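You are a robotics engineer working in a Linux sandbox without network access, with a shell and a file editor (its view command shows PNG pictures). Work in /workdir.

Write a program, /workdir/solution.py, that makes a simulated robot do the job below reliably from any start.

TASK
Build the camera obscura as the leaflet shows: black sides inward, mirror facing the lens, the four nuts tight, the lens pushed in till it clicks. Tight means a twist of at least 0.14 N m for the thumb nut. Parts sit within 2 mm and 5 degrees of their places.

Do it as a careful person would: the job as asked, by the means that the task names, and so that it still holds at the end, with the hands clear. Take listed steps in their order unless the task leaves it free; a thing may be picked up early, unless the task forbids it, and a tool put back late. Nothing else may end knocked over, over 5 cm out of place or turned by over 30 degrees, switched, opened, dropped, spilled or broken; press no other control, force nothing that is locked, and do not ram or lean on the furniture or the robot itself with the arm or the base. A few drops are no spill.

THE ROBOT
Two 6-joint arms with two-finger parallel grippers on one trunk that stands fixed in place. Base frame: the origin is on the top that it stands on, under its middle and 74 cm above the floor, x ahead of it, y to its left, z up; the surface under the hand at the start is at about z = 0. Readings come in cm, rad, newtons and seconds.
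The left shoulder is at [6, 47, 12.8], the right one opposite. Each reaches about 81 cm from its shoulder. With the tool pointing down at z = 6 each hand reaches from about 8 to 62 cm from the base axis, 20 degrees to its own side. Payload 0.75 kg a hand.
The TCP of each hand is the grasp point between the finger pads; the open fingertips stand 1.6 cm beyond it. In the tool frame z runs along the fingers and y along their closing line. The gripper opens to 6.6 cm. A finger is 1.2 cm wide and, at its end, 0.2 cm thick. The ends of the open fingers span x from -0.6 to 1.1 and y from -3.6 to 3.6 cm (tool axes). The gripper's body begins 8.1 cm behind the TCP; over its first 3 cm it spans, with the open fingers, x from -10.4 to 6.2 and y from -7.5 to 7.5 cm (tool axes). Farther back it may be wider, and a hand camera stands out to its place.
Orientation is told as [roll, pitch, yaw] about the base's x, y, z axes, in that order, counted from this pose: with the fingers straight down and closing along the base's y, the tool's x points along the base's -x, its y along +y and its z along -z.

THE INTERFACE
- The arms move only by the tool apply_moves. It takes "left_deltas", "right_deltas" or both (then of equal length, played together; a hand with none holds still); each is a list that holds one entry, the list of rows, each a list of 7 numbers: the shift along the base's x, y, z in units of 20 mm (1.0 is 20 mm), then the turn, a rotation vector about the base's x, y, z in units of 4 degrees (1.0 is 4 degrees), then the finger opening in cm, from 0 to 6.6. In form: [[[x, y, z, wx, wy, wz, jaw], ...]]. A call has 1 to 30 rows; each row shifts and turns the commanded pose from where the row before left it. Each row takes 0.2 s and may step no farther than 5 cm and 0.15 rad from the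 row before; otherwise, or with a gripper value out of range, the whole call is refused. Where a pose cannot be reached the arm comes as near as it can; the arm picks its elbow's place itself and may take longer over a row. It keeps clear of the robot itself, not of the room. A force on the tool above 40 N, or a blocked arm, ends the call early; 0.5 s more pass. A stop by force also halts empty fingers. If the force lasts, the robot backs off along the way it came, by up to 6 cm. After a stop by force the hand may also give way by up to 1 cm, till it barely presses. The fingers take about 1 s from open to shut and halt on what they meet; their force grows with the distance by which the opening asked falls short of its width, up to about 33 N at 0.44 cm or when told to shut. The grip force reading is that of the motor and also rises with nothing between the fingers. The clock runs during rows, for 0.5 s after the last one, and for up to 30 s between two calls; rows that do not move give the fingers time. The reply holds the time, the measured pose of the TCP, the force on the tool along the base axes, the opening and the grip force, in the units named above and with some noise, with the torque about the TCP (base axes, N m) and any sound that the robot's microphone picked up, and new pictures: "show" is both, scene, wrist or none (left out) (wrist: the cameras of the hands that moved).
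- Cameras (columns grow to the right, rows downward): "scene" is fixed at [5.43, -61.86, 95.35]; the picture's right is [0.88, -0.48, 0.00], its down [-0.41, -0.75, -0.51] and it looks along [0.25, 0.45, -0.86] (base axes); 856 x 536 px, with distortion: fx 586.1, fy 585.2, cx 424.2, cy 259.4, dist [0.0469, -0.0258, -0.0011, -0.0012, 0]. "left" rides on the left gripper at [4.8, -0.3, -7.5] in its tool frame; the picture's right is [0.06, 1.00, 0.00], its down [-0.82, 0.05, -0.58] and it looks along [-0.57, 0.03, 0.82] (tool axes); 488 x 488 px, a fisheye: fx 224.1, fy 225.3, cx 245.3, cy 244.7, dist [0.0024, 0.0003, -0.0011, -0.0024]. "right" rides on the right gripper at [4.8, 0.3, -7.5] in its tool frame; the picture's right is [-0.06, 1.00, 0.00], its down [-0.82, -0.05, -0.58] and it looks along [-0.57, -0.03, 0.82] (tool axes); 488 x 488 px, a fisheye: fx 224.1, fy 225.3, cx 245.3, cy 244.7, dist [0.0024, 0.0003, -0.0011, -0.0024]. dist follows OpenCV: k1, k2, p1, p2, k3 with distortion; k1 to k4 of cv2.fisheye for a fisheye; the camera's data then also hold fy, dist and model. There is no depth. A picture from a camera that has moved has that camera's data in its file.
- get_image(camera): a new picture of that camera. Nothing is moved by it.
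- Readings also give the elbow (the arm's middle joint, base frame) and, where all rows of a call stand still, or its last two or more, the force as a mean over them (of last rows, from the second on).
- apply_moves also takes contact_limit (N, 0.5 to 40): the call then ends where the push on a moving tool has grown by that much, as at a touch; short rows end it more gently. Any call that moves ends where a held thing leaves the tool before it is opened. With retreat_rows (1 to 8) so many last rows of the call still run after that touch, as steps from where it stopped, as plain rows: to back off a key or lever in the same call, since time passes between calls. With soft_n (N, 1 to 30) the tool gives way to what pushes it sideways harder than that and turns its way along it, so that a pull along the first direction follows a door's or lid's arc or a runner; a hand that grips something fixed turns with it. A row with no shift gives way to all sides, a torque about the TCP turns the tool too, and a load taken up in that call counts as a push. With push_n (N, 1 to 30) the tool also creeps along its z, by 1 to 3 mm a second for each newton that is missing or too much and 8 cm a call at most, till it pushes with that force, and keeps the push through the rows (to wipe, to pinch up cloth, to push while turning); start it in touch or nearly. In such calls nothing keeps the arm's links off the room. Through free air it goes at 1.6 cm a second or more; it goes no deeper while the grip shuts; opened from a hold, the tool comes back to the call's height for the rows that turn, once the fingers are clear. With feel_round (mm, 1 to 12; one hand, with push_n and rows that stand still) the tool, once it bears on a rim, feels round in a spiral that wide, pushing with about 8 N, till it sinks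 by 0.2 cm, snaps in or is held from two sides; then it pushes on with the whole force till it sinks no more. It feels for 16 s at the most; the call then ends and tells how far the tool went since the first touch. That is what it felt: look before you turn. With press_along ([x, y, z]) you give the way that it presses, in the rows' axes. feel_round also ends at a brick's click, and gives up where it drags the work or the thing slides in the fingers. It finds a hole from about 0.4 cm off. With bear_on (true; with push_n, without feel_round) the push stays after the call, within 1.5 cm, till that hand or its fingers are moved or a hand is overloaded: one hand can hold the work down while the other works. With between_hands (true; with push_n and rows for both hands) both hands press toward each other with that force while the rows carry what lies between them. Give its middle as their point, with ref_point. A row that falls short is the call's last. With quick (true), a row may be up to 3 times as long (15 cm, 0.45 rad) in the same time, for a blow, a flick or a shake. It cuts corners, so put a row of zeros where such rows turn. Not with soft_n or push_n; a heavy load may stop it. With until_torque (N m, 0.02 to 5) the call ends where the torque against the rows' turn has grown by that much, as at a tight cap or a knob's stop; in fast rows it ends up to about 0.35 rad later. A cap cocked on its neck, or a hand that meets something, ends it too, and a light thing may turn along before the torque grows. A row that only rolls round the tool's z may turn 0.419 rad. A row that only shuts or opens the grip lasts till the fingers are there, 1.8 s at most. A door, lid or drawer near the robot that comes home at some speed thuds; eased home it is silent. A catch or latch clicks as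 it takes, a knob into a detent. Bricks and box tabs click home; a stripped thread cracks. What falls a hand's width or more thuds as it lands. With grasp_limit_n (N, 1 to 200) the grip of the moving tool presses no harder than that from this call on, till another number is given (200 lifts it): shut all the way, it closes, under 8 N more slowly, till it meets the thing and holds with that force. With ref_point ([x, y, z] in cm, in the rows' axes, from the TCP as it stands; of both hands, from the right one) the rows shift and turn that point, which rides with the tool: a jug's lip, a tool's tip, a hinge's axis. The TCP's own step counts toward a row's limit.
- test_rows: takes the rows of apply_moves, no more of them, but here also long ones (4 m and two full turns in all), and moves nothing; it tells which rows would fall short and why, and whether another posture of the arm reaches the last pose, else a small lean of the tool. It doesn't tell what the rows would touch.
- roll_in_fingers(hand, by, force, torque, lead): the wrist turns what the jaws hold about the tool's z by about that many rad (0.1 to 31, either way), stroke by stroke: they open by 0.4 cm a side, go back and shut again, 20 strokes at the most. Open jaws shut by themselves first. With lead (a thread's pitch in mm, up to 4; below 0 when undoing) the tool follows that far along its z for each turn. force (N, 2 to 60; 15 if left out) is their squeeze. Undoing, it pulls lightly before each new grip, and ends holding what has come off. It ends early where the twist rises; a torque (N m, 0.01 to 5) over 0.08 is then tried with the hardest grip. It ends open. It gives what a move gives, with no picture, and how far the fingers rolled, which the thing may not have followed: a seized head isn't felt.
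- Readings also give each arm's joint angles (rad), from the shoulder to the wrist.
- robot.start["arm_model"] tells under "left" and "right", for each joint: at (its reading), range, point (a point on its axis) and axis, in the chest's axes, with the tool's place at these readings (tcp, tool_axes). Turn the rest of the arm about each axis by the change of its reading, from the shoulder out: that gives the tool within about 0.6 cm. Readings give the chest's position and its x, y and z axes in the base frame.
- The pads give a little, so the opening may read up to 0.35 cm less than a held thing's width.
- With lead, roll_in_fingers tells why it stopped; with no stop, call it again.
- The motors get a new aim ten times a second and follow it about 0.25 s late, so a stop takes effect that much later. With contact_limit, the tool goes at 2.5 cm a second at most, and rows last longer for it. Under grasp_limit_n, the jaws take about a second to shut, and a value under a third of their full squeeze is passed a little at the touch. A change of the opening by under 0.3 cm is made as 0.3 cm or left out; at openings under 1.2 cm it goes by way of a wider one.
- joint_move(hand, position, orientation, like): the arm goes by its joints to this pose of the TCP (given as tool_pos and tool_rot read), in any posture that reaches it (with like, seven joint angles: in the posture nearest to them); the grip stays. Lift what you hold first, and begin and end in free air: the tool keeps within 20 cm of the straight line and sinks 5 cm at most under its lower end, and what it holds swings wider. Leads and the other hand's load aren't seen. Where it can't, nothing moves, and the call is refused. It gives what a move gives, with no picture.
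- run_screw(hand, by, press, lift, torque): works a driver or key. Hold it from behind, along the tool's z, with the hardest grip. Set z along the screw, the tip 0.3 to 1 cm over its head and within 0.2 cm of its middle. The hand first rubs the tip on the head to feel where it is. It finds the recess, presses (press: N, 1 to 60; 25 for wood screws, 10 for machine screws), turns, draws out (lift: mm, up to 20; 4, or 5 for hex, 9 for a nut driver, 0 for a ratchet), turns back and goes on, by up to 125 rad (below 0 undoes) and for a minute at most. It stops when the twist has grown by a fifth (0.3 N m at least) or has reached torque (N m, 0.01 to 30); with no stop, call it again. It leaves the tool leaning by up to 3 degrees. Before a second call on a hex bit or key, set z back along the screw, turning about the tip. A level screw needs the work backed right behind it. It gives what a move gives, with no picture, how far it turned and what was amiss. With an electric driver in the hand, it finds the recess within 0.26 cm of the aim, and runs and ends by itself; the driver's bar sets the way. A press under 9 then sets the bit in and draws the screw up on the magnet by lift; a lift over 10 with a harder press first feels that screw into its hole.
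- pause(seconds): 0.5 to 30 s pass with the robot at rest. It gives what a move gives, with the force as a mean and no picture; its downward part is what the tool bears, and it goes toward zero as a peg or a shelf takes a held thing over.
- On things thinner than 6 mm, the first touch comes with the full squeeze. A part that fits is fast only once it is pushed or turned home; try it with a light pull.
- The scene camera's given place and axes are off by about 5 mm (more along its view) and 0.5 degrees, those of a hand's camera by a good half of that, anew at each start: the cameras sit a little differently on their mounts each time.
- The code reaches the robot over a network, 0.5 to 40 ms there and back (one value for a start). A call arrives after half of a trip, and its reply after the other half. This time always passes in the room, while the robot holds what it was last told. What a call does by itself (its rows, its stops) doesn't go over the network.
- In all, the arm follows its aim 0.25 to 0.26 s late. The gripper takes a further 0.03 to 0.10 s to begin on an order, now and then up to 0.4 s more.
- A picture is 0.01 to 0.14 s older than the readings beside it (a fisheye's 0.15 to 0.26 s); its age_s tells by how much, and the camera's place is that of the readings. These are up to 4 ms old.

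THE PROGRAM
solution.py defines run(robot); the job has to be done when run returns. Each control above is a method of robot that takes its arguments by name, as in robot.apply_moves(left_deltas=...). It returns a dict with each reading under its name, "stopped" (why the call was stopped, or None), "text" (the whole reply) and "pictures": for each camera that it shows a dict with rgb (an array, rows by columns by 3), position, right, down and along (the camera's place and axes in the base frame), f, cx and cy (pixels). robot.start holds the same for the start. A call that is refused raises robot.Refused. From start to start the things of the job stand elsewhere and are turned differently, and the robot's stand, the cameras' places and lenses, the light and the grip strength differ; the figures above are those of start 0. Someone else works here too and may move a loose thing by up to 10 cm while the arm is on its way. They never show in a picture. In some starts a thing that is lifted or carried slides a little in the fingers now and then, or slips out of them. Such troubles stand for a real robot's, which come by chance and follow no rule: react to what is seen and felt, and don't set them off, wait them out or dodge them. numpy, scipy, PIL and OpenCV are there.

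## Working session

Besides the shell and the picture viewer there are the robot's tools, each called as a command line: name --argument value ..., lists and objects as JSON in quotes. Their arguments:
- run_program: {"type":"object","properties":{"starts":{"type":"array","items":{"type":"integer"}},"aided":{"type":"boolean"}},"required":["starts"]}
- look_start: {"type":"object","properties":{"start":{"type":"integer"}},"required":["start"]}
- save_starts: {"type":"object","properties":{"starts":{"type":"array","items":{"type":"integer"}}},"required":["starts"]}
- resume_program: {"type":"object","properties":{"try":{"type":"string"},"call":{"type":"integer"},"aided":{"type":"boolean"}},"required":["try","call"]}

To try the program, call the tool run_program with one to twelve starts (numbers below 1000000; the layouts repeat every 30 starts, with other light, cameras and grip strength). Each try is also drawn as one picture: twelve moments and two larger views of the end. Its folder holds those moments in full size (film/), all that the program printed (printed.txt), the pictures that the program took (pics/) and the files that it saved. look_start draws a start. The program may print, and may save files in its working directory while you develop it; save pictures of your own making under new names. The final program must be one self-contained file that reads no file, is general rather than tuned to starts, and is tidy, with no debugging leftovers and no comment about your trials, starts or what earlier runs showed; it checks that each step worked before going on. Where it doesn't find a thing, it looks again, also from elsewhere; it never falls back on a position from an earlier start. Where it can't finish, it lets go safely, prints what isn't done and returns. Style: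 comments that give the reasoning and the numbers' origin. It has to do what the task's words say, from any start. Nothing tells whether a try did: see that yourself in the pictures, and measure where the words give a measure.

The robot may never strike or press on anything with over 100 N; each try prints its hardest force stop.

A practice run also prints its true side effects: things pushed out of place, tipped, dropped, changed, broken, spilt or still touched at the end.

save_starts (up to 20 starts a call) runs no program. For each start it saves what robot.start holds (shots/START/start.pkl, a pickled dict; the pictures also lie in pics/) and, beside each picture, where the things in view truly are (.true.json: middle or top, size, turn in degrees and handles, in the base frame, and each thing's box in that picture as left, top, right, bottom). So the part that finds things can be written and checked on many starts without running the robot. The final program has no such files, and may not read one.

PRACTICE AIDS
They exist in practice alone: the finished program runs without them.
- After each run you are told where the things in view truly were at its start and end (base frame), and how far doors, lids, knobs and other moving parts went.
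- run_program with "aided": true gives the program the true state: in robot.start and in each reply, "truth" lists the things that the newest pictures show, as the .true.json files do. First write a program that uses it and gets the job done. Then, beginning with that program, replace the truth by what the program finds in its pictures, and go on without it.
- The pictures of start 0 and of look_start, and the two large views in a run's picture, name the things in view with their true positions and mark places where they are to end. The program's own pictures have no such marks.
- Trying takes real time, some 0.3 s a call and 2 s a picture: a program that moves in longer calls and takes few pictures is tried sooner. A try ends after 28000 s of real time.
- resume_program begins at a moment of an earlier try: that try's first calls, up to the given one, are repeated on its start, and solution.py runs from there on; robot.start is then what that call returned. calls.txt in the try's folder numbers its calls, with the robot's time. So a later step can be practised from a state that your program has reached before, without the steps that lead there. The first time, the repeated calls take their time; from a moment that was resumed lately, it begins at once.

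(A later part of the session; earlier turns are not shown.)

run_program --starts '[24,21,6,1]' --aided true

```text
start 24: the program ran to its end; ended at 833 s after 378 calls; force stops 0; side effects: obscura top is still touched; picture: runs/052_start24/film.png
truly, at the start (base frame, cm): camera base middle [17.8, -8.7, 5.5], turned -102.0 degrees; mirror block middle [27.6, -45.2, 3.1], turned -94.0 degrees; grooved post middle [26.8, 5.2, 4.0], turned 148.0 degrees; grooved post middle [36.1, -16.0, 4.0], turned 80.0 degrees; grooved post middle [13.9, 19.2, 4.0], turned -11.0 degrees; grooved post middle [35.9, 9.7, 4.0], turned -45.0 degrees; side panel middle [7.9, 9.7, 4.6], turned -60.0 degrees; side panel middle [18.5, 13.3, 4.6], turned -90.0 degrees; end panel middle [26.6, 17.8, 4.6], turned -88.0 degrees; lens board middle [6.7, 29.8, 4.6], turned -56.0 degrees; top plate middle [21.8, -31.9, 1.4], turned -165.0 degrees; frosted screen middle [-4.3, -29.0, 0.7], turned -68.0 degrees; viewing hood middle [22.8, -59.9, 2.8], turned -81.0 degrees; thumb nut middle [37.3, -22.9, 0.6], turned 71.0 degrees; thumb nut middle [-1.7, -21.6, 0.6], turned 85.0 degrees; thumb nut middle [30.9, -19.6, 0.6], turned -100.0 degrees
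truly, at the end (base frame, cm): camera base middle [18.0, -9.0, 5.5], turned -103.0 degrees; mirror block middle [17.6, -10.9, 4.9], turned -103.0 degrees; grooved post middle [23.8, -2.9, 5.4], turned 165.0 degrees; grooved post middle [20.5, -17.0, 5.4], turned 77.0 degrees; grooved post middle [12.2, -15.1, 5.4], turned -13.0 degrees; grooved post middle [15.4, -1.0, 5.4], turned -102.0 degrees; side panel middle [22.2, -10.0, 5.6], turned 77.0 degrees; side panel middle [13.8, -8.0, 5.6], turned -103.0 degrees; end panel middle [16.3, -16.0, 5.6], turned -13.0 degrees; lens board middle [19.7, -1.4, 5.6], turned 167.0 degrees; top plate middle [18.4, -8.4, 15.5], turned -103.0 degrees; frosted screen middle [-4.3, -29.0, 0.7], turned -68.0 degrees; viewing hood middle [22.8, -59.9, 2.8], turned -81.0 degrees; thumb nut middle [3.1, -9.7, 0.6], turned 68.0 degrees; thumb nut middle [37.3, -22.9, 0.6], turned 71.0 degrees; thumb nut middle [-1.7, -21.6, 0.6], turned 85.0 degrees
n insert
    self.look_on(arm, arm.angles(tool(0)))
    ~~~~~~~~~~~~^^^^^^^^^^^^^^^^^^^^^^^^^^
  File "/workdir/src/i_hand.py", line 65, in look_on
    raise Trouble("the work cannot be seen from the side")
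f_rig.Trouble: the work cannot be seen from the side

 #66
mirr r 1 True  0.03 seen 0.01 h -0.01 #74
 ?0.63 [-1  0  0] [ 1 -1 -1] 0.0 t0
post r 2 True  9.15 8.45 seen 8.53 h 0.58 #107
 ?0.46 [1 0 1] [ 0 -1  1] 0.0 t0
post l 1 True  9.03 8.07 seen 8.01 h 0.48 #142
 ?0.63 [-1  0  5] [ 0  1 -1] 0.4 t1
 ?0.72 [-1  0  1] [0 0 1] 0.0 t0
post l 16 True  8.86 8.18 seen 8.20 h 0.55 #176
 ?0.64 [-2  0  5] [ 0  0 -1] 0.4 t0
 ?0.71 [-1  0  1] [0 0 0] 0.0 t0
relay post l [36.  2.  4.] #198
post r 15 True  9.19 8.17 seen 8.17 h 0.49 #231
 ?0.55 [1 0 4] [ 0 -1  0] 0.4 t0
 ?0.56 [1 0 4] [ 0 -1  0] 0.4 t0
 ?0.58 [1 0 0] [0 0 0] 0.0 t0
side l 15 True  7.12 6.48 seen 6.59 h 0.02 #263
 ?0.83 [-1  0 -1] [2 0 0] 0.0 t0
side r 13 True  8.00 7.49 6.63 seen 6.55 h -0.04 #306
 ?0.74 [ 2  0 -1] [0 1 0] 0.0 t0
end  r 46 True  7.40 6.75 seen 6.81 h 0.13 #335
 ?0.67 [1 0 0] [0 0 1] 0.0 t0
lens l 14 True  7.08 6.29 seen 6.28 h -0.07 #364
 ?0.63 [-1  0  0] [1 0 0] 0.0 t90

start 21: the program ran to its end; ended at 1689 s after 464 calls; force stops 0; side effects: none; picture: runs/052_start21/film.png
truly, at the start (base frame, cm): camera base middle [17.4, 3.7, 5.5], turned 94.0 degrees; mirror block middle [25.8, -42.9, 3.1], turned -45.0 degrees; grooved post middle [42.7, 18.1, 4.0], turned 17.0 degrees; grooved post middle [47.8, 30.8, 4.0], turned 152.0 degrees; grooved post middle [54.8, 25.6, 4.0], turned 124.0 degrees; grooved post middle [35.8, 15.3, 4.0], turned 41.0 degrees; side panel middle [23.3, 22.6, 4.6], turned -103.0 degrees; side panel middle [33.9, 25.4, 4.6], turned -84.0 degrees; end panel middle [36.2, 39.6, 4.6], turned -110.0 degrees; lens board middle [23.8, 37.6, 4.6], turned -123.0 degrees; top plate middle [16.3, -19.6, 1.4], turned -160.0 degrees; frosted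 screen middle [52.7, -41.5, 0.7], turned 100.0 degrees; viewing hood middle [37.8, 4.9, 2.8], turned 78.0 degrees; thumb nut middle [60.0, 30.2, 0.6], turned 123.0 degrees; thumb nut middle [30.3, -3.0, 0.6], turned 1.0 degrees; thumb nut middle [39.1, -7.6, 0.6], turned -122.0 degrees
truly, at the end (base frame, cm): camera base middle [17.9, 2.8, 5.5], turned 89.0 degrees; mirror block middle [17.9, 4.9, 4.9], turned 89.0 degrees; grooved post middle [13.6, 10.1, 5.4], turned -90.0 degrees; grooved post middle [22.2, 10.0, 5.4], turned 179.0 degrees; grooved post middle [22.1, -4.4, 5.4], turned 90.0 degrees; grooved post middle [13.5, -4.3, 5.4], turned -1.0 degrees; side panel middle [13.6, 2.9, 5.6], turned -90.0 degrees; side panel middle [22.2, 2.9, 5.6], turned 90.0 degrees; lens board middle [17.8, -4.8, 5.6], turned -1.0 degrees; top plate middle [17.8, 2.8, 10.8], turned 89.0 degrees; frosted screen middle [52.7, -41.5, 0.7], turned 100.0 degrees; viewing hood middle [37.8, 4.9, 2.8], turned 78.0 degrees; thumb nut middle [22.2, 10.0, 11.2], turned 92.0 degrees; thumb nut middle [28.0, 2.6, 0.6], turned -10.0 degrees; thumb nut middle [22.1, -4.4, 10.9], turned 157.0 degrees; thumb nut middle [13.5, -4.3, 11.2], turned 134.0 degrees
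elf.next_carry(seats)
                  ~~~~~~~~~~~~~~~^^^^^^^
  File "/workdir/src/h_plan.py", line 224, in next_carry
    raise Trouble("there is no way to bring the " + part.name + " to its seat")
f_rig.Trouble: there is no way to bring the nut to its seat

strokes: 5 #365
roll h 0.12 fingers rolled: 4.363 strokes: 5 #366
roll h 0.30 fingers rolled: 8.098 strokes: 6 #367
roll h 0.04 fingers rolled: 3.595 strokes: 3 #368
roll h 0.25 fingers rolled: 6.301 strokes: 6 #369
nut r 4 True  0.49 0.46 h -0.00 #370
 ?0.71 [-2  0  4] [0 1 0] 0.1 t0
nut  0.62 0.59 seen 0.59 10.9 #394
roll h 0.25 fingers rolled: 4.835 strokes: 4 #395
roll h 0.18 fingers rolled: 0.052 strokes: 3 stopped: the arm has no room for the strokes #396
nut r 2 True  0.62 0.59 h 0.18 #397
 ?0.71 [1 1 6] [1 1 0] 0.1 t0
LOST nut [60. 30.  4.] #412
nut  0.59 0.57 seen 0.63 11.3 #441
roll h 0.78 fingers rolled: 3.84 strokes: 3 #442
roll h 0.90 fingers rolled: 3.142 strokes: 4 #443
roll h 1.42 fingers rolled: 0.0 strokes: 0 stopped: the grip shut on nothing #444
nut l 3 True  0.59 0.57 h 1.42 #445
 ?0.29 [0 1 3] [-1  0  0] 0.4 t0
LOST nut [30. -3.  1.] #451
LOST nut [28.  2.  1.] #459

start 6: the program ran to its end; ended at 1497 s after 485 calls; force stops 0; side effects: none; picture: runs/052_start6/film.png
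truly, at the start (base frame, cm): camera base middle [21.1, 21.5, 5.5], turned 61.0 degrees; mirror block middle [25.4, -22.6, 3.1], turned -98.0 degrees; grooved post middle [37.7, 28.0, 4.0], turned -172.0 degrees; grooved post middle [43.0, 64.2, 4.0], turned -109.0 degrees; grooved post middle [39.7, 22.1, 4.0], turned -142.0 degrees; grooved post middle [30.7, 46.4, 4.0], turned 35.0 degrees; side panel middle [24.2, 42.5, 4.6], turned -98.0 degrees; side panel middle [35.5, 38.1, 4.6], turned -88.0 degrees; end panel middle [41.0, 51.7, 4.6], turned -68.0 degrees; lens board middle [27.5, 54.3, 4.6], turned -82.0 degrees; top plate middle [23.5, -5.3, 1.4], turned 91.0 degrees; frosted screen middle [41.3, -25.4, 0.7], turned -27.0 degrees; viewing hood middle [51.1, -11.7, 2.8], turned 92.0 degrees; thumb nut middle [50.3, 37.4, 0.6], turned 34.0 degrees; thumb nut middle [41.9, 12.0, 0.6], turned -132.0 degrees; thumb nut middle [50.0, 20.3, 0.6], turned 33.0 degrees
truly, at the end (base frame, cm): camera base middle [19.7, 22.6, 5.5], turned 64.0 degrees; mirror block middle [20.6, 24.3, 4.9], turned 65.0 degrees; grooved post middle [26.7, 27.2, 5.4], turned 155.0 degrees; grooved post middle [19.0, 30.9, 5.4], turned -116.0 degrees; grooved post middle [20.5, 14.2, 5.4], turned 65.0 degrees; grooved post middle [12.8, 17.9, 5.4], turned -26.0 degrees; side panel middle [23.6, 20.7, 5.6], turned 64.0 degrees; side panel middle [15.8, 24.4, 5.6], turned -116.0 degrees; end panel middle [22.9, 29.0, 5.6], turned 154.0 degrees; lens board middle [16.4, 15.6, 5.6], turned -25.0 degrees; top plate middle [19.7, 22.7, 10.8], turned 64.0 degrees; frosted screen middle [41.3, -25.4, 0.7], turned -27.0 degrees; viewing hood middle [51.1, -11.7, 2.8], turned 92.0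 degrees; thumb nut middle [19.0, 31.0, 11.2], turned 102.0 degrees; thumb nut middle [34.9, 29.5, 1.0], turned 78.0 degrees; thumb nut middle [14.7, 37.1, 0.6], turned 46.0 degrees
elf.next_carry(seats)
                  ~~~~~~~~~~~~~~~^^^^^^^
  File "/workdir/src/h_plan.py", line 224, in next_carry
    raise Trouble("there is no way to bring the " + part.name + " to its seat")
f_rig.Trouble: there is no way to bring the nut to its seat

rokes: 2 stopped: the grip shut on nothing #391
nut l 3 True  0.86 0.50 h 0.64 #392
 ?0.08 [-1  0 -2] [ 0 -1  0] -10.2 t0
LOST nut [19. 31. 11.] #396
nut  0.68 0.63 seen 0.81 11.3 #418
roll h 0.92 fingers rolled: 2.059 strokes: 2 stopped: the grip shut on nothing #419
nut l 3 True  0.68 0.63 h 0.92 #420
 ?0.86 [ 0 -3  8] [1 0 0] 0.4 t0
nut  1.06 0.85 seen 1.10 11.6 #449
roll h 0.62 heard: thud fingers rolled: 1.047 strokes: 1 stopped: the grip shut on nothing #450
nut l 2 True  1.06 0.85 h 0.62 #451
 ?0.19 [1 0 1] [0 0 0] 0.4 t0
nut  0.60 0.55 seen 0.65 11.2 #476
roll h 0.97 fingers rolled: 9.774 strokes: 4 #477
roll h 0.53 fingers rolled: 12.566 strokes: 5 #478
roll h 0.56 fingers rolled: 7.889 strokes: 5 #479
roll h 0.91 fingers rolled: 8.587 strokes: 5 stopped: the twist at the wrist rose to the torque asked for #480
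nut l 4 True  0.60 0.55 h 0.90 #481
 ?0.15 [-1 -1  0] [0 0 0] 0.4 t0

start 1: the program ran to its end; ended at 686 s after 248 calls; force stops 0; side effects: none; picture: runs/052_start1/film.png
truly, at the start (base frame, cm): camera base middle [26.7, -12.3, 5.5], turned -77.0 degrees; mirror block middle [25.4, -52.1, 3.1], turned -62.0 degrees; grooved post middle [38.7, -6.3, 4.0], turned -65.0 degrees; grooved post middle [36.5, 14.2, 4.0], turned -83.0 degrees; grooved post middle [27.3, 25.1, 4.0], turned 148.0 degrees; grooved post middle [45.6, 28.9, 4.0], turned -137.0 degrees; side panel middle [23.4, 8.7, 4.6], turned -114.0 degrees; side panel middle [33.0, 7.8, 4.6], turned -89.0 degrees; end panel middle [38.5, 22.2, 4.6], turned -112.0 degrees; lens board middle [10.9, 26.5, 4.6], turned -59.0 degrees; top plate middle [27.8, -34.0, 1.4], turned 20.0 degrees; frosted screen middle [36.0, -50.3, 0.7], turned 105.0 degrees; viewing hood middle [66.9, -45.8, 2.8], turned -74.0 degrees; thumb nut middle [50.5, -21.4, 0.6], turned 124.0 degrees; thumb nut middle [48.9, -4.5, 0.6], turned -63.0 degrees; thumb nut middle [46.8, -26.2, 0.6], turned 109.0 degrees
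truly, at the end (base frame, cm): camera base middle [17.4, -6.7, 5.5], turned -4.0 degrees; mirror block middle [19.3, -6.8, 4.9], turned -4.0 degrees; grooved post middle [24.8, -2.9, 5.4], turned 177.0 degrees; grooved post middle [36.5, 14.2, 4.0], turned -83.0 degrees; grooved post middle [10.5, -1.8, 5.4], turned -93.0 degrees; grooved post middle [24.2, -11.5, 5.4], turned 86.0 degrees; side panel middle [23.4, 8.7, 4.6], turned -114.0 degrees; side panel middle [33.0, 7.8, 4.6], turned -89.0 degrees; lens board middle [10.9, 26.5, 4.6], turned -59.0 degrees; top plate middle [27.8, -34.0, 1.4], turned 20.0 degrees; frosted screen middle [36.0, -50.3, 0.7], turned 105.0 degrees; viewing hood middle [66.9, -45.8, 2.8], turned -74.0 degrees; thumb nut middle [50.5, -21.4, 0.6], turned 124.0 degrees; thumb nut middle [48.9, -4.5, 0.6], turned -63.0 degrees; thumb nut middle [46.8, -26.2, 0.6], turned 109.0 degrees; thumb nut middle [37.8, -21.4, 0.6], turned 103.0 degrees
, 28, (-100, -20, 60)))
    ~~~~~~~~~^^^^^^^^^^^^^^^^^^^^^^^^^^^^^^^^^^^^^^^^^^^^^^^^^^^^^^^^^^^^^^^
  File "/workdir/src/g_survey.py", line 79, in seek
    raise Trouble("not found: " + ", ".join(kind.name for kind in lacking))
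f_rig.Trouble: not found: post

site (26 -12 -77) 47 -> (20 -6 -7) 12 far 19 #25
drag r 11 gap 0.0 #36
site (26 -11 -32) 39 -> (17 -6 -2) 10 far 16 #40
drag r 11 gap 0.0 #56
LOST base [18. -7.  5.] #60
site (18 -7 -30) 14 -> (17 -6 0) 8 far 6 #63
drag r 5 gap 6.08 #76
site (17 -6 0) 7 -> (17 -5 0) 7 far 2 #80
mirr r 1 True  0.13 0.08 seen 0.07 h 0.03 #97
 ?0.71 [0 1 0] [0 0 0] 0.0 t0
post r 1 True  9.06 8.33 seen 8.35 h 0.68 #130
 ?0.57 [ 2 -1  5] [ 0 -1  0] 0.4 t1
 ?0.49 [ 2 -1  2] [0 0 0] 0.0 t0
 ?0.16 [0 0 0] [ 2  0 -1] 0.0 t0
post l 15 True  9.01 8.40 seen 8.39 h 0.61 #163
 ?0.70 [0 0 4] [0 1 1] 0.4 t1
 ?0.77 [0 1 1] [0 0 0] 0.0 t0
relay post l [ 36. -10.   4.] #189
post r 1 True  9.04 8.19 seen 8.17 h 0.44 #217
 ?0.57 [1 0 5] [ 0 -1  0] 0.4 t1
 ?0.14 [0 0 4] [ 0 -2  1] 0.0 t0
LOST post [ 24. -11.   6.] #223
```

```bash
cd /workdir; grep -n -A12 "^nut  " runs/052_start21/log.txt | cut -c1-260 | head -60; grep -n "top \|^nut\|roll h" runs/052_start21/log.txt runs/052_start6/log.txt | cut -c1-200
```

```text
332:nut  0.49 0.46 seen 0.48 11.3 #364
333-clock: 924.4
334-left_tool_pos: [14.45, 11.78, 19.14]
335-left_tool_rot: [-0.307, -0.83, -0.574]
336-left_wrist_force: [0.1, -1.2, 0.3]
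337-left_mean force: [0.02, -0.52, -0.2]
338-left_wrist_torque: [-0.04, -0.02, 0.0]
339-left_finger_gap: 6.59
340-left_grip_force: 0.0
341-left_joint angles: [1.573, -0.375, 0.0, 2.318, -0.86, 0.599, 1.442]
342-left_elbow: [6.02, 52.41, 42.88]
343-right_tool_pos: [21.78, -3.2, 13.67]
344-right_tool_rot: [-0.035, 0.035, -1.401]
--
475:nut  0.62 0.59 seen 0.59 10.9 #394
476-clock: 1316.1
477-left_tool_pos: [3.9, 14.56, 16.87]
478-left_tool_rot: [0.637, -0.038, -2.803]
479-left_wrist_force: [-1.0, -1.0, -0.9]
480-left_mean force: [-0.3, -0.71, -0.12]
481-left_wrist_torque: [0.03, -0.05, -0.05]
482-left_finger_gap: 6.59
483-left_grip_force: 0.1
484-left_joint angles: [1.826, -0.415, 0.0, 2.318, -0.476, 0.733, -0.689]
485-left_elbow: [7.71, 53.38, 42.69]
486-right_tool_pos: [12.58, -3.94, 12.4]
487-right_tool_rot: [-0.033, 0.028, -1.201]
--
558:nut  0.59 0.57 seen 0.63 11.3 #441
559-clock: 1512.4
560-left_tool_pos: [22.12, 10.01, 12.67]
561-left_tool_rot: [-0.068, 0.035, 2.424]
562-left_wrist_force: [-0.2, 2.0, 0.3]
563-left_mean force: [-0.38, 1.66, 0.27]
564-left_wrist_torque: [-0.17, 0.01, 0.0]
565-left_finger_gap: 6.55
566-left_grip_force: 0.0
567-left_joint angles: [1.199, 0.192, 0.0, 1.667, -0.08, 1.283, -2.637]
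568-left_elbow: [10.2, 36.22, 41.1]
569-right_tool_pos: [31.58, -2.7, 21.42]
570-right_tool_rot: [-0.339, -0.75, 2.667]
runs/052_start21/log.txt:287:  take top plate right cost 0.0 lean 0 
runs/052_start21/log.txt:288:   319 top pl 0.71 mm [0.1 0.4 1. ] deg [ 0. -0.  0.]
runs/052_start21/log.txt:290:   322 top pl 0.69 mm [ 0.1 -0.2 -0. ] deg [ 0.  -0.  -0.1]
runs/052_start21/log.txt:292:   324 top pl 0.70 mm [-0.2 -0.2  0. ] deg [0. 0. 0.]
runs/052_start21/log.txt:309:top  r 3 True  1.44 0.90 0.34 seen 0.15 h -0.04 #340
runs/052_start21/log.txt:311:   342 top pl 0.68 0.67 mm [ 0.2 -0.5  0.3] deg [ 0.3  0.2 -0.6]
runs/052_start21/log.txt:332:nut  0.49 0.46 seen 0.48 11.3 #364
runs/052_start21/log.txt:356:roll h 1.30 fingers rolled: 7.051 strokes: 5 #365
runs/052_start21/log.txt:380:roll h 0.12 fingers rolled: 4.363 strokes: 5 #366
runs/052_start21/log.txt:404:roll h 0.30 fingers rolled: 8.098 strokes: 6 #367
runs/052_start21/log.txt:428:roll h 0.04 fingers rolled: 3.595 strokes: 3 #368
runs/052_start21/log.txt:452:roll h 0.25 fingers rolled: 6.301 strokes: 6 #369
runs/052_start21/log.txt:453:nut r 4 True  0.49 0.46 h -0.00 #370
runs/052_start21/log.txt:475:nut  0.62 0.59 seen 0.59 10.9 #394
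runs/052_start21/log.txt:499:roll h 0.25 fingers rolled: 4.835 strokes: 4 #395
runs/052_start21/log.txt:522:roll h 0.18 fingers rolled: 0.052 strokes: 3 stopped: the arm has no room for the strokes #396
runs/052_start21/log.txt:523:nut r 2 True  0.62 0.59 h 0.18 #397
runs/052_start21/log.txt:558:nut  0.59 0.57 seen 0.63 11.3 #441
runs/052_start21/log.txt:582:roll h 0.78 fingers rolled: 3.84 strokes: 3 #442
runs/052_start21/log.txt:606:roll h 0.90 fingers rolled: 3.142 strokes: 4 #443
runs/052_start21/log.txt:631:roll h 1.42 fingers rolled: 0.0 strokes: 0 stopped: the grip shut on nothing #444
runs/052_start21/log.txt:632:nut l 3 True  0.59 0.57 h 1.42 #445
runs/052_start6/log.txt:316:  take top plate left cost 0.3 lean 15 
runs/052_start6/log.txt:317:   345 top pl 0.82 mm [-0.8  0.7  0.6] deg [-0.   0.   0.1]
runs/052_start6/log.txt:319:   348 top pl 0.80 mm [-0.1  0.3  0.2] deg [-0. -0.  0.]
runs/052_start6/log.txt:321:   350 top pl 0.78 mm [-0.1  0.1  0.1] deg [-0. -0.  0.]
runs/052_start6/log.txt:337:top  l 10 True  1.73 1.08 0.47 seen 0.36 h 0.15 #367
runs/052_start6/log.txt:339:   369 top pl 0.65 0.64 mm [1.2 0.4 0.3] deg [ 0.1  0.7 -0.1]
runs/052_start6/log.txt:360:nut  0.86 0.50 seen 0.39 11.3 #390
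runs/052_start6/log.txt:386:roll h 0.65 heard: thud fingers rolled: 1.571 strokes: 2 stopped: the grip shut on nothing #391
runs/052_start6/log.txt:387:nut l 3 True  0.86 0.50 h 0.64 #392
runs/052_start6/log.txt:412:nut  0.68 0.63 seen 0.81 11.3 #418
runs/052_start6/log.txt:437:roll h 0.92 fingers rolled: 2.059 strokes: 2 stopped: the grip shut on nothing #419
runs/052_start6/log.txt:438:nut l 3 True  0.68 0.63 h 0.92 #420
runs/052_start6/log.txt:460:nut  1.06 0.85 seen 1.10 11.6 #449
runs/052_start6/log.txt:486:roll h 0.62 heard: thud fingers rolled: 1.047 strokes: 1 stopped: the grip shut on nothing #450
runs/052_start6/log.txt:487:nut l 2 True  1.06 0.85 h 0.62 #451
runs/052_start6/log.txt:509:nut  0.60 0.55 seen 0.65 11.2 #476
runs/052_start6/log.txt:533:roll h 0.97 fingers rolled: 9.774 strokes: 4 #477
runs/052_start6/log.txt:557:roll h 0.53 fingers rolled: 12.566 strokes: 5 #478
runs/052_start6/log.txt:581:roll h 0.56 fingers rolled: 7.889 strokes: 5 #479
runs/052_start6/log.txt:606:roll h 0.91 fingers rolled: 8.587 strokes: 5 stopped: the twist at the wrist rose to the torque asked for #480
runs/052_start6/log.txt:607:nut l 4 True  0.60 0.55 h 0.90 #481
```

View /workdir/runs/052_start21/film.png

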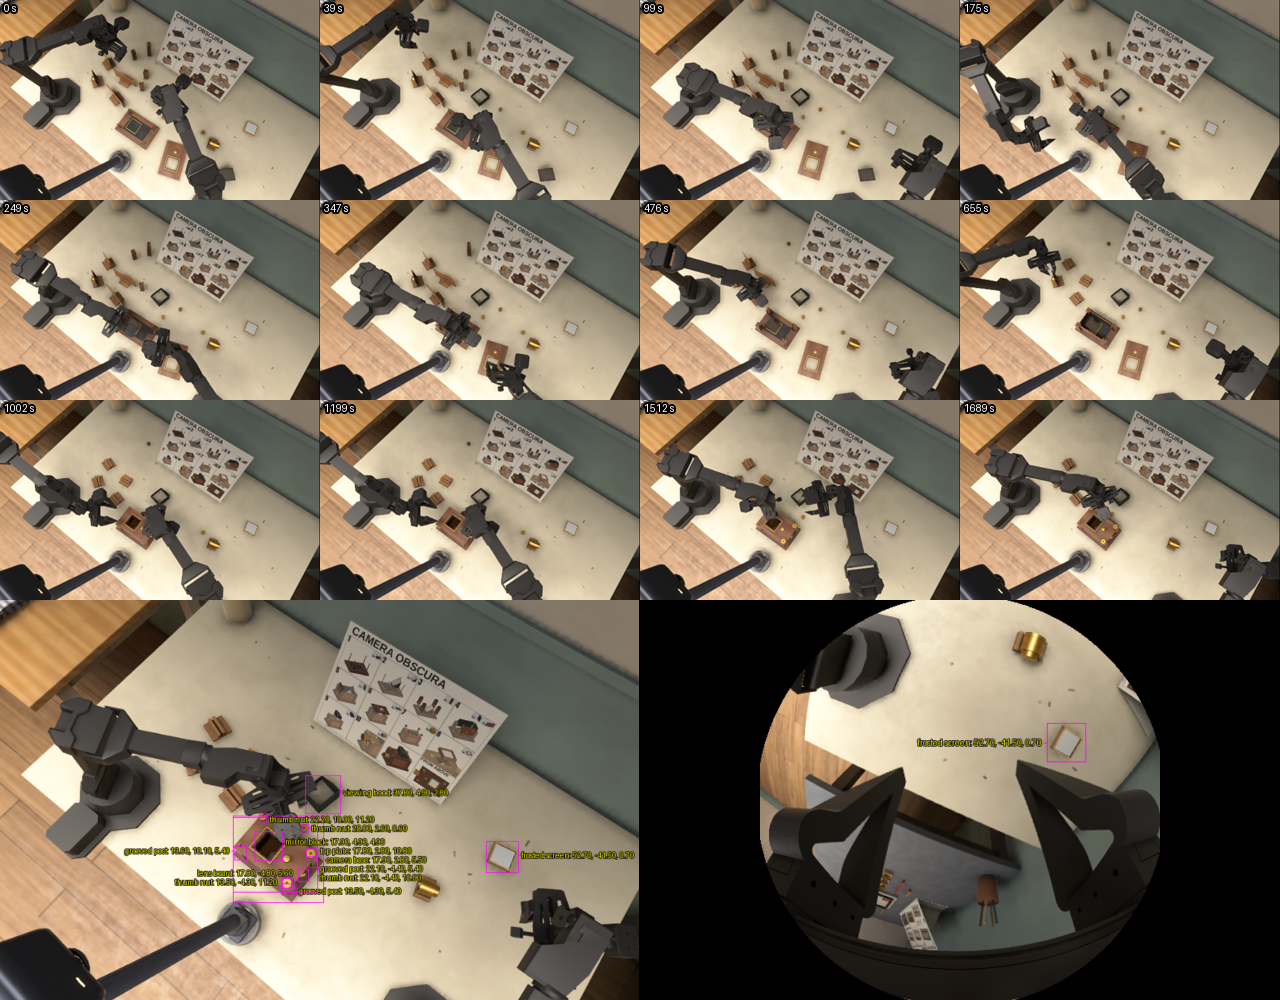

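```bash
cd /workdir; grep -h "^\[" runs/052_start21/log.txt; tail -22 runs/052_start24/log.txt | cut -c1-200; echo; grep -n -B12 -A6 "LOST" runs/052_start21/log.txt | grep -v "left_\|right_\|chest" | cut -c1-160 | tail -60; cat dev/dbg.py
```

```text
[survey] call 24 t=106 cpu=49
[step0] call 48 t=183 cpu=61
[step1] call 180 t=464 cpu=85
[step2] call 243 t=587 cpu=94
[step3] call 272 t=641 cpu=98
[step4] call 316 t=730 cpu=105
[step5] call 344 t=796 cpu=113
   375 at grasp off mm [ 0.4  0.5 -0.9] deg [ 0.4 -0.2 -0.4] Fz -2.3 gap 3.6
   376 shut off mm [ 0.6  0.6 -0.6] deg [ 0.4 -0.3 -0.4] Fz -0.4 gap 1.68
Traceback (most recent call last):
  File "/workdir/dev/harness.py", line 72, in run
    try: f(robot)
         ~^^^^^^^
  File "solution.py", line 8, in run
    J(Counting(robot)).build()
    ~~~~~~~~~~~~~~~~~~~~~~~~^^
  File "/workdir/src/j_job.py", line 188, in build
    seats.remove(self.fill(seats))
                 ~~~~~~~~~^^^^^^^
  File "/workdir/src/j_job.py", line 171, in fill
    self.insert(arm, seat, T)
    ~~~~~~~~~~~^^^^^^^^^^^^^^
  File "/workdir/src/i_hand.py", line 337, in insert
    self.look_on(arm, arm.angles(tool(0)))
    ~~~~~~~~~~~~^^^^^^^^^^^^^^^^^^^^^^^^^^
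  File "/workdir/src/i_hand.py", line 65, in look_on
    raise Trouble("the work cannot be seen from the side")
f_rig.Trouble: the work cannot be seen from the side


249-  take lens board left cost 2.5 lean 15 
250-   275 lens b 0.73 mm [0.  0.  0.3] deg [-0. -0. -0.]
251-   bare 0.06 of 166
252-   277 lens b 0.70 mm [-0.1  0.2  0.5] deg [-0.  -0.  -0.1]
253-   bare 0.07 of 221
254-   279 lens b 0.65 mm [ 0.1 -0.2  1. ] deg [-0. -0. -0.]
255-   bare 0.03 of 360
256-   279 at grasp off mm [-0.7 -0.4 -1. ] deg [-0.  0.  0.] Fz 4.4 gap 2.38
257-   280 shut off mm [-1.4 -0.8 -2.3] deg [-0.1  0.1  0. ] Fz 7.8 gap 1.29
258:LOST lens board [24. 37.  5.] #281
259-seek 0 3 missing []
260-  take lens board left cost 2.5 lean 15 
261-   287 lens b 0.69 mm [-0.8 -0.   0.3] deg [-0.  -0.  -0.1]
262-   bare 0.08 of 165
263-   289 lens b 0.71 mm [0.1 0.2 0.6] deg [-0.  -0.  -0.1]
264-   bare 0.05 of 233
--
525-   399 nut 0.71 0.72 mm [-0.7  0.4  6.2] deg [-1.2  1.4 -0.2]
526- ?0.71 [1 1 6] [1 1 0] 0.1 t0
527-  take nut left cost 1.9 lean 0 
528-   403 nut 0.56 mm [-3.   0.3  0.4] deg [ 0.   0.  -0.4]
529-   bare 0.04 of 105
530-   406 nut 0.57 mm [-0.1 -0.3  0.5] deg [-0.   0.   0.1]
531-   bare 0.02 of 128
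532-   409 nut 0.39 mm [0.6 0.2 0.6] deg [ 0.   0.  -0.4]
533-   bare 0.00 of 213
534-   409 at grasp off mm [-0.3 -0.2 -0.4] deg [ 0.2  0.3 -0.3] Fz 0.1 gap 3.8
535-   410 shut off mm [ 0.7 -0.8  0.6] deg [ 0.1  0.2 -0.3] Fz 0.0 gap 1.94
536-   stop: stopped in row 3 (left hand): the held thing left the tool; the commanded pose is now the measured one []
537:LOST nut [60. 30.  4.] #412
538-seek 0 3 missing []
539-  take nut left cost 3.2 lean 0 
540-   stop: None ['left hand out of reach, approached as far as the arm can: row 28 (row 28: the arm is stretched; short by 0.3 cm and 0.052 rad)']
541-   419 nut 0.54 mm [-1.3 -0.1  0.1] deg [0.  0.  0.4]
542-   bare 0.03 of 88
543-   423 nut 0.53 mm [-0.2  0.2  0.3] deg [-0.   0.   0.2]
--
628-fingers rolled: 0.0
629-strokes: 0
630-stopped: the grip shut on nothing
631-roll h 1.42 fingers rolled: 0.0 strokes: 0 stopped: the grip shut on nothing #444
632-nut l 3 True  0.59 0.57 h 1.42 #445
633-   447 build 0.36 mm [ 1.3 -0.9 -1.2] deg [-0.  -0.  -1.6]
634-   447 nut 0.29 0.31 mm [-0.5  0.1  2.6] deg [-0.  -0.7  0.1]
635- ?0.29 [0 1 3] [-1  0  0] 0.4 t0
636-  take nut left cost 5.0 lean 15 relay
637-   451 nut 0.00 mm [0. 0. 0.] deg [ 0.  0. -0.]
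638-   bare 0.99 of 86
639:LOST nut [30. -3.  1.] #451
640-seek 0 3 missing []
641-  take nut left cost 4.9 lean 15 relay
642-   459 nut 0.19 mm [2.5 1.8 0. ] deg [-0.  0. -0.]
643-   bare 0.18 of 92
644:LOST nut [28.  2.  1.] #459
645-seek 0 3 missing []
646-Traceback (most recent call last):
647-  File "/workdir/dev/harness.py", line 72, in run
648-    try: f(robot)
649-         ~^^^^^^^
650-  File "solution.py", line 8, in run
"""python dbg.py RUNDIR first last [per row]: montage of debug overlays by call number"""
import sys,glob,cv2,u,numpy as np
d=glob.glob('/workdir/runs/'+sys.argv[1]+'*')[0]; a,b=int(sys.argv[2]),int(sys.argv[3]); n=int(sys.argv[4]) if len(sys.argv)>4 else 4
fs=[f for f in sorted(glob.glob(d+'/dbg_*.png')) if a<=int(f[:-4].split('_')[-1])<=b]
cv2.imwrite('/workdir/a.png',u.grid([cv2.imread(f) for f in fs[:16]],n)); print(len(fs))
```

```bash
cd /workdir; sed -n '/^site/,/^mirr/p' runs/052_start1/log.txt | cut -c1-170 | head -50; tail -32 runs/052_start1/log.txt | cut -c1-170 | head -22; python dev/dbg.py 052_start1 218 223 4
```

```text
site (26 -12 -77) 47 -> (20 -6 -7) 12 far 19 #25
    28 base 0.88 0.88 0.87 mm [-0.1 -0.2  0.2] deg [ 0.   0.  -0.1]
    30 base 0.75 mm [0.2 0.1 0.5] deg [0.  0.  0.1]
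   stop: stopped in row 28 (right hand): the held thing left the tool; the commanded pose is now the measured one []
    35 dragged off mm [ 28.6 -34.1   8.9] deg [  0.2   1.4 -12.8] Fz -1.0 gap 0.0
drag r 11 gap 0.0 #36
    40 base 0.88 0.88 0.88 mm [4.7 6.8 0.4] deg [-0.   0.  -1.8]
site (26 -11 -32) 39 -> (17 -6 -2) 10 far 16 #40
    42 base 0.88 0.88 0.88 mm [-0.1  0.1  0.1] deg [-0.  0. -0.]
    46 base 0.74 mm [0.3 0.2 0.6] deg [ 0. -0.  0.]
   stop: stopped in row 10 (right hand): the held thing left the tool; the commanded pose is now the measured one []
    55 dragged off mm [-0.1  3.1 15.4] deg [ 0.9  0.7 10.4] Fz 0.1 gap 0.0
drag r 11 gap 0.0 #56
    60 base 0.09 0.07 0.13 mm [ 4.9 -1.1 -0.1] deg [ -0.    0.  -18.1]
LOST base [18. -7.  5.] #60
seek 0 3 missing []
site (18 -7 -30) 14 -> (17 -6 0) 8 far 6 #63
    65 base 0.87 0.88 0.87 mm [-0.3  0.   0.2] deg [-0.  0. -0.]
    68 base 0.75 mm [0.3 0.2 0.7] deg [ 0.  0. -0.]
    75 dragged off mm [ 0.1 -2.1  4.1] deg [-1.8  1.   0.1] Fz 0.2 gap 6.08
drag r 5 gap 6.08 #76
    80 base 0.88 0.88 0.88 mm [0.5 0.4 0.4] deg [0.  0.  0.1]
site (17 -6 0) 7 -> (17 -5 0) 7 far 2 #80
  take mirror block right cost 0.0 lean 0 
    81 mirror 0.91 mm [0.3 0.4 0.7] deg [-0.   0.   0.3]
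   bare 0.61 of 938
    83 mirror 0.86 mm [-0.5  0.3  0.3] deg [-0.  0.  0.]
   bare 0.65 of 1683
    85 mirror 0.78 mm [ 0.1 -0.1  0.2] deg [-0.   0.  -0.1]
   bare 0.72 of 2884
    85 at grasp off mm [-0.3  0.3  0.1] deg [ 0.1 -0.1 -0. ] Fz 4.2 gap 6.6
    86 shut off mm [-0.5  0.7 -0.3] deg [ 0.1 -0.1  0. ] Fz 8.1 gap 5.29
    90 build 0.74 mm [-0.2  0.2  0.4] deg [ 0.  0. -0.]
    90 load 0.26 mm [2.  0.  0.3] deg [ 0. -3.  0.]
    92 build 0.74 mm [ 0.1 -0.1  0. ] deg [0. 0. 0.]
    92 load 0.16 mm [-1.3 -0.   0.2] deg [-0.   1.5 -0. ]
    93    hover h 0.72 [ 0.2 -0.   0.   0.1  0.2  0.2]  Fz 0.0 gap 5.29
    94   gate 0.4 feel h 0.13 off mm [ 1.1 -0.9 -0. ] deg [-0.4 -0.2  0. ] Fz 5.8 gap 5.29
    95   gate 0.4 feel h 0.08 off mm [ 0.7 -0.1  0. ] deg [-0.4 -0.3 -0. ] Fz 11.6 gap 5.29
    96 build 0.74 mm [ 0.1 -0.5 -0.2] deg [0. 0. 0.]
    96 load 0.27 mm [-1.2 -0.  -0.3] deg [-0.  3. -0.]
mirr r 1 True  0.13 0.08 seen 0.07 h 0.03 #97
seek 2 13 missing ['post']
seek 3 21 missing ['post']
Traceback (most recent call last):
  File "/workdir/src/j_job.py", line 172, in fill
    if self.let_go(arm, seat, T):
       ~~~~~~~~~~~^^^^^^^^^^^^^^
  File "/workdir/src/i_hand.py", line 379, in let_go
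    raise Lost(part)
f_rig.Lost: the post is lost

During handling of the above exception, another exception occurred:

Traceback (most recent call last):
  File "/workdir/dev/harness.py", line 72, in run
    try: f(robot)
         ~^^^^^^^
  File "solution.py", line 8, in run
    J(Counting(robot)).build()
    ~~~~~~~~~~~~~~~~~~~~~~~~^^
  File "/workdir/src/j_job.py", line 188, in build
    seats.remove(self.fill(seats))
                 ~~~~~~~~~^^^^^^^
8
```

View /workdir/a.png

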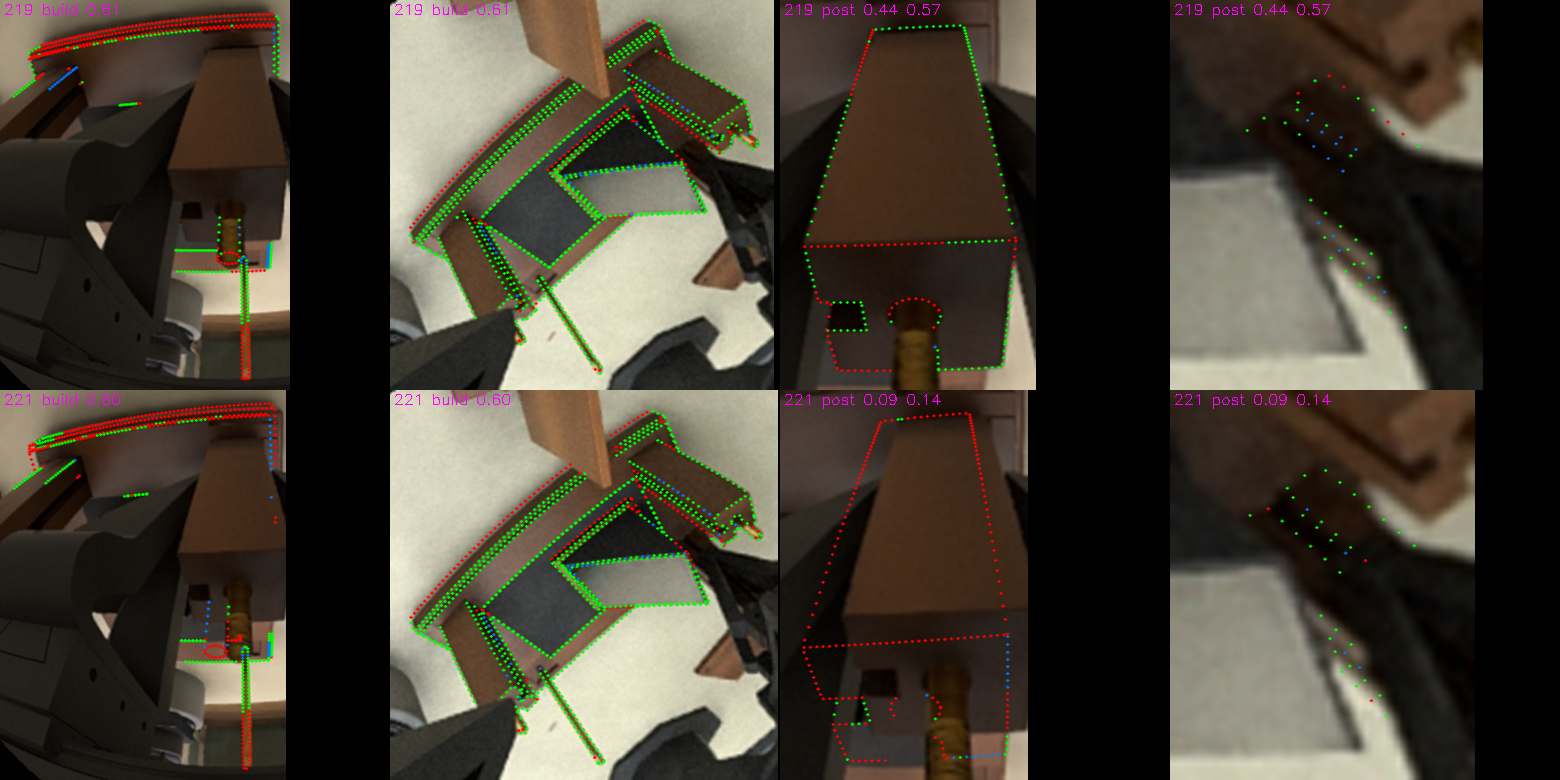

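```bash
cd /workdir; cat src/d_vision.py
```

```text
from c_shapes import *

# ---------------------------------------------------------------- pictures


def cast(things, eye, rays):
    """What each ray meets first: its distance, the normal and stuff there, and which thing (-1: the table)."""
    depth, normals = np.full(len(rays), np.inf), np.tile([0, 0, 1.], (len(rays), 1))
    stuff, which = np.full(len(rays), TABLE), np.full(len(rays), -1)
    for number, thing in enumerate(things):
        way = thing.middle - eye
        slack = way @ way - thing.shape.radius ** 2
        some = np.nonzero(rays @ way > np.sqrt(slack))[0] if slack > 0 else np.arange(len(rays))
        if len(some):
            axes = thing.T[:3, :3]
            local_eye, local_rays = (eye - thing.T[:3, 3]) @ axes, rays[some] @ axes
            for solid in thing.shape.solids:
                distance, normal, kind = solid.hit(local_eye, local_rays)
                nearer = distance < depth[some]
                met = some[nearer]
                depth[met], normals[met], stuff[met], which[met] = distance[nearer], normal[nearer] @ axes.T, kind[nearer], number
    return depth, normals, stuff, which


class View:
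    """A hand camera's picture, placed by the arm's readings."""
    RIM = 240  # the fisheye's circle, in pixels

    def __init__(self, arm, picture, robot=()):
        self.arm, self.q, self.gap, self.slack, self.robot = arm, arm.q, arm.gap, np.zeros(6), robot
        self.focal, self.centre = np.array([picture["f"], picture["fy"]]), np.array([picture["cx"], picture["cy"]])
        self.bend, self.rgb = np.r_[picture["dist"][::-1], 1], picture["rgb"]
        # The table is the brightest large thing in sight; all colours are taken relative to it.
        some = self.rgb[:260:4, ::4].reshape(-1, 3).astype(np.float32)
        self.white = np.median(some[some.sum(1) >= np.percentile(some.sum(1), 70)], 0)
        self.fingers = Shape(*sum(fingers(self.gap), []), RAIL)
        self.place()

    def place(self):
        self.tool = self.arm.pose(self.q)
        self.T = self.tool @ self.arm.mount @ twist(self.slack)
        self.eye, self.hand = self.T[:3, 3], Thing(self.fingers, self.T @ inv(self.arm.mount))

    def pixels(self, points):
        """Of points in the camera's own axes."""
        radius = np.hypot(points[..., 0], points[..., 1]) + 1e-9
        angle = np.arctan2(radius, points[..., 2])
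        return points[..., :2] * (angle * np.polyval(self.bend, np.minimum(angle ** 2, 2)) / radius)[..., None] * self.focal + self.centre

    def project(self, points):
        return self.pixels(at(inv(self.T), points))

    def rays(self, pixels):
        plain = (pixels - self.centre) / self.focal
        angle = radius = norm(plain) + 1e-9
        for _ in range(2):
            angle = radius / np.polyval(self.bend, np.minimum(angle ** 2, 2))
        return np.c_[plain * (np.sin(angle) / radius)[:, None], np.cos(angle)] @ self.T[:3, :3].T

    def shows(self, pixels):
        return norm(pixels - 243.5) < self.RIM

    def edges(self, thing, others, step=3.):
        """Points on the thing's visible edges, with the change of colour expected across each."""
        to_camera = inv(self.T) @ thing.T
        middle = at(to_camera, thing.shape.middle)
        if np.arccos(middle[2] / norm(middle)) - thing.shape.radius / norm(middle) > 1.1:
            return None
        eye = at(inv(thing.T), self.eye)
        lines = np.vstack([solid.outline(eye) for solid in thing.shape.solids])
        ends = self.pixels(at(to_camera, lines))
        points, ways = spread(lines, norm(ends[:, 1] - ends[:, 0]), step)
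        pixels = self.pixels(at(to_camera, points))
        points, ways, pixels = [a[self.shows(pixels)] for a in (points, ways, pixels)]
        if len(points) < 8:
            return None
        across = unit(self.pixels(at(to_camera, points + .01 * ways)) - pixels)[:, ::-1] * [-1, 1]
        # Rays half a pixel to either side of each point tell what lies there, a third whether it is hidden.
        sight = at(thing.T, points) - self.eye
        rays = np.vstack([self.rays(pixels - across / 2), self.rays(pixels + across / 2), unit(sight)])
        scene = [thing, *[other for other in others if other is not thing], self.hand, *self.robot]
        depth, normals, stuff, which = [a.reshape(3, len(points), *a.shape[1:]) for a in cast(scene, self.eye, rays)]
        met = np.minimum(depth, 1e3)[..., None] * rays.reshape(3, -1, 3)
        crease = ((normals[0] * normals[1]).sum(1) < .8) | (np.abs(((met[0] - met[1]) * normals[0]).sum(1)) > .1)
        seen = (depth[2] > norm(sight) - .05) & (which[:2] == 0).any(0) & (crease | (stuff[0] != stuff[1]))
        seen &= ~((which[:2] > 0) & (depth[:2] < norm(sight) - 1)).any(0)
        colour = TINT[stuff] * (.75 + .25 * normals[..., 2:])
        change = (colour[1] - colour[0]) * (stuff[:2] != ANY).all(0)[:, None]
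        return Edges(self, thing, points[seen], across[seen], change[seen]) if seen.sum() >= 8 else None


class Edges:
    """Points on a thing's edges in one view, and where the picture really has them."""

    def __init__(self, view, thing, points, across, change):
        self.view, self.thing, self.points, self.across, self.change = view, thing, points, across, change
        self.strong = norm(change) > .2

    def in_camera(self):
        return at(inv(self.view.T) @ self.thing.T, self.points)

    def match(self, reach):
        """Looks across each edge, so many pixels far, for the expected change of colour."""
        pixels, steps = self.view.pixels(self.in_camera()), np.arange(-reach - 1.5, reach + 1.51, .5)
        line = pixels[:, None] + steps[:, None] * self.across[:, None]
        strip = (line[:, None] + np.array([-1, 0, 1])[:, None, None] * (self.across[:, ::-1] * [1, -1])[:, None, None])
        colours = cv2.remap(self.view.rgb, strip.reshape(len(line), -1, 2).astype(np.float32), None, cv2.INTER_LINEAR)
        colours = colours.reshape(len(line), 3, -1, 3).mean(1) / self.view.white
        slope, steps = colours[:, 3:] - colours[:, :-3], (steps[3:] + steps[:-3]) / 2
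        answer = np.where(self.strong[:, None], (slope * unit(self.change)[:, None]).sum(2), norm(slope))
        inner, half = answer[:, 1:-1], np.maximum(.35 * norm(self.change), .08)
        peaks = (inner >= answer[:, :-2]) & (inner > answer[:, 2:]) & (inner > .03)
        belief = np.where(peaks, inner / (np.abs(inner) + half[:, None]), 0)
        best, rows = (belief * np.exp(-.72 * (steps[1:-1] / reach) ** 2)).argmax(1), np.arange(len(line))
        a, b, c = [answer[rows, best + k] for k in range(3)]
        self.goal = (pixels * self.across).sum(1) + steps[best + 1] + .25 * (a - c) / np.minimum(a - 2 * b + c, -1e-6)
        self.belief = belief[rows, best]
        self.weight = self.belief * np.where(self.strong, 1, .4)

    def votes(self, frames):
        """For each of these frames of the thing: how many of the points would then lie on an edge of the picture."""
        to_camera = inv(self.view.T) @ frames
        points = self.points @ to_camera[:, :3, :3].transpose(0, 2, 1) + to_camera[:, None, :3, 3]
        pixels = self.view.pixels(points.astype(np.float32)).astype(np.float32)
        colour = cv2.GaussianBlur(self.view.rgb / self.view.white, (0, 0), .9)
        slope = sum(cv2.remap(np.gradient(colour, axis=1 - k), pixels, None, cv2.INTER_LINEAR) * self.across[:, k, None] for k in range(2))
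        answer = np.maximum((slope * unit(self.change)).sum(2) * self.strong, .6 * norm(slope))
        return (answer ** 2 / (answer ** 2 + .03 ** 2)).sum(1)

    def misses(self):
        return self.goal - (self.view.pixels(self.in_camera()) * self.across).sum(1)

    def equations(self, scale):
        """Normal equations for a shift and turn of the camera; points far off count little."""
        points = self.in_camera()
        level = (self.view.pixels(points + 1e-4 * np.r_[np.zeros((1, 3)), np.eye(3)][:, None]) * self.across).sum(2)
        slope, miss = (level[1:] - level[0]).T / 1e-4, self.goal - level[0]
        J = -np.c_[slope, np.cross(points, slope)]
        weighted = J.T * (self.weight / (1 + (miss / scale) ** 2))
        return weighted @ J, weighted @ miss

    def agreement(self):
        """For each point, from 0 to 1: how clearly the picture has an edge just there."""
        return np.minimum(self.belief / .45, 1) * np.exp(-.5 * (self.misses() / .8) ** 2)


def carried(T):
    """Takes a shift and turn in frame T's axes to the axes that T is given in."""
    axes = T[:3, :3]
    return np.block([[axes, np.cross(T[:3, 3], axes.T).T], [np.zeros((3, 3)), axes]])


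# How far one picture's camera may lie from where the calibrated arm puts it (cm, rad).
CAMERA_SLACK = np.repeat([.06, .15 * DEG], 3)


def adjust(views, loose, others, reaches, calibrate=False, shaky={}):
    """Moves things till their edges lie on the pictures' edges, searching ever less far.

    loose maps each thing to how far it may shift and turn along the axes of its pivot, shaky does the same for
    cameras. With calibrate, the arms' errors are found too. Gives the edges as last matched.
    """
    arms = list(dict.fromkeys(view.arm for view in views)) if calibrate else []
    shaky = dict.fromkeys(views, CAMERA_SLACK) if calibrate else shaky
    sizes = {**loose, **dict.fromkeys(arms, ERROR_SIZE), **shaky}
    ends = np.cumsum([len(size) for size in sizes.values()])
    index = {key: np.arange(end - len(sizes[key]), end) for key, end in zip(sizes, ends)}
    stiffness, guess = 1 / np.square(np.concatenate(list(sizes.values()))), {thing: thing.T for thing in loose}
    owner = {member: thing for thing in loose for member in thing.members}
    x = np.concatenate([np.zeros(6 * len(loose)), *[arm.error for arm in arms], *[view.slack for view in shaky]])
    for number, reach in enumerate(reaches):
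        if number % 2 == 0:
            found = [view.edges(member, [*owner, *others]) for view in views for member in owner]
            found = [edges for edges in found if edges]
            levers = {view: np.array([untwist(inv(view.tool @ view.arm.mount) @ view.arm.pose(view.q, view.arm.error + nudge)
                                              @ view.arm.mount) for nudge in 1e-5 * np.eye(len(ERROR_SIZE))]).T / 1e-5
                      for view in views if calibrate}
        for edges in found:
            edges.match(reach)
        for scale in np.maximum(reach * np.array([.6, .3, .15]), .5):
            H, g = np.diag(stiffness), -stiffness * x
            for edges in found:
                view, thing, (A, b) = edges.view, owner[edges.thing], edges.equations(scale)
                M, where = -carried(inv(view.T) @ thing.T @ thing.pivot), index[thing]
                if calibrate:
                    M, where = np.c_[M, levers[view]], np.r_[where, index[view.arm]]
                if view in shaky:
                    M, where = np.c_[M, np.eye(6)], np.r_[where, index[view]]
                H[np.ix_(where, where)] += M.T @ A @ M
                g[where] += M.T @ b
            x = x + np.linalg.solve(H, g)
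            for thing in loose:
                thing.put(guess[thing] @ thing.pivot @ twist(x[index[thing]]) @ inv(thing.pivot))
            for arm in arms:
                arm.error = x[index[arm]]
            for view in shaky:
                view.slack = x[index[view]]
                view.place()
    return found


def agreement(found):
    """The share of the clear edges that the pictures confirm."""
    marks = np.concatenate([[0], *[edges.agreement()[edges.strong] for edges in found]])
    return marks.sum() / (len(marks) + 4)


def centre_camera(arm, views):
    """The camera sits a few millimetres off its given place; the fingers in its pictures tell by how much."""
    corrections = []
    for view in views:
        blades = fingers(view.gap)[0]
        for blade in blades:
            blade.lines = blade.lines[[4, 5, 8, 10]]  # the tip's and the two long edges that are sharp
        model, view.hand = Thing(Shape(*blades), view.tool), Thing(Shape(RAIL), view.tool)
        fit = agreement(adjust([view], {model: np.repeat([.3, .003], 3)}, [], (14, 10, 6, 4, 2, 1.5)))
        corrections.append((fit, untwist(inv(model.T) @ view.tool)))
    best = sorted(corrections, key=lambda pair: -pair[0])[:5]
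    arm.mount = twist(np.median([six for _, six in best], 0)) @ arm.mount
    for view in views:
        view.place()
```

```bash
cd /workdir; python dev/dbg.py 052_start21 441 464 5; ls runs/052_start21/pics | tail -8
```

```text
10
514_left.json
514_left.png
518_left.json
518_left.png
519_left.json
519_left.png
520_left.json
520_left.png
```

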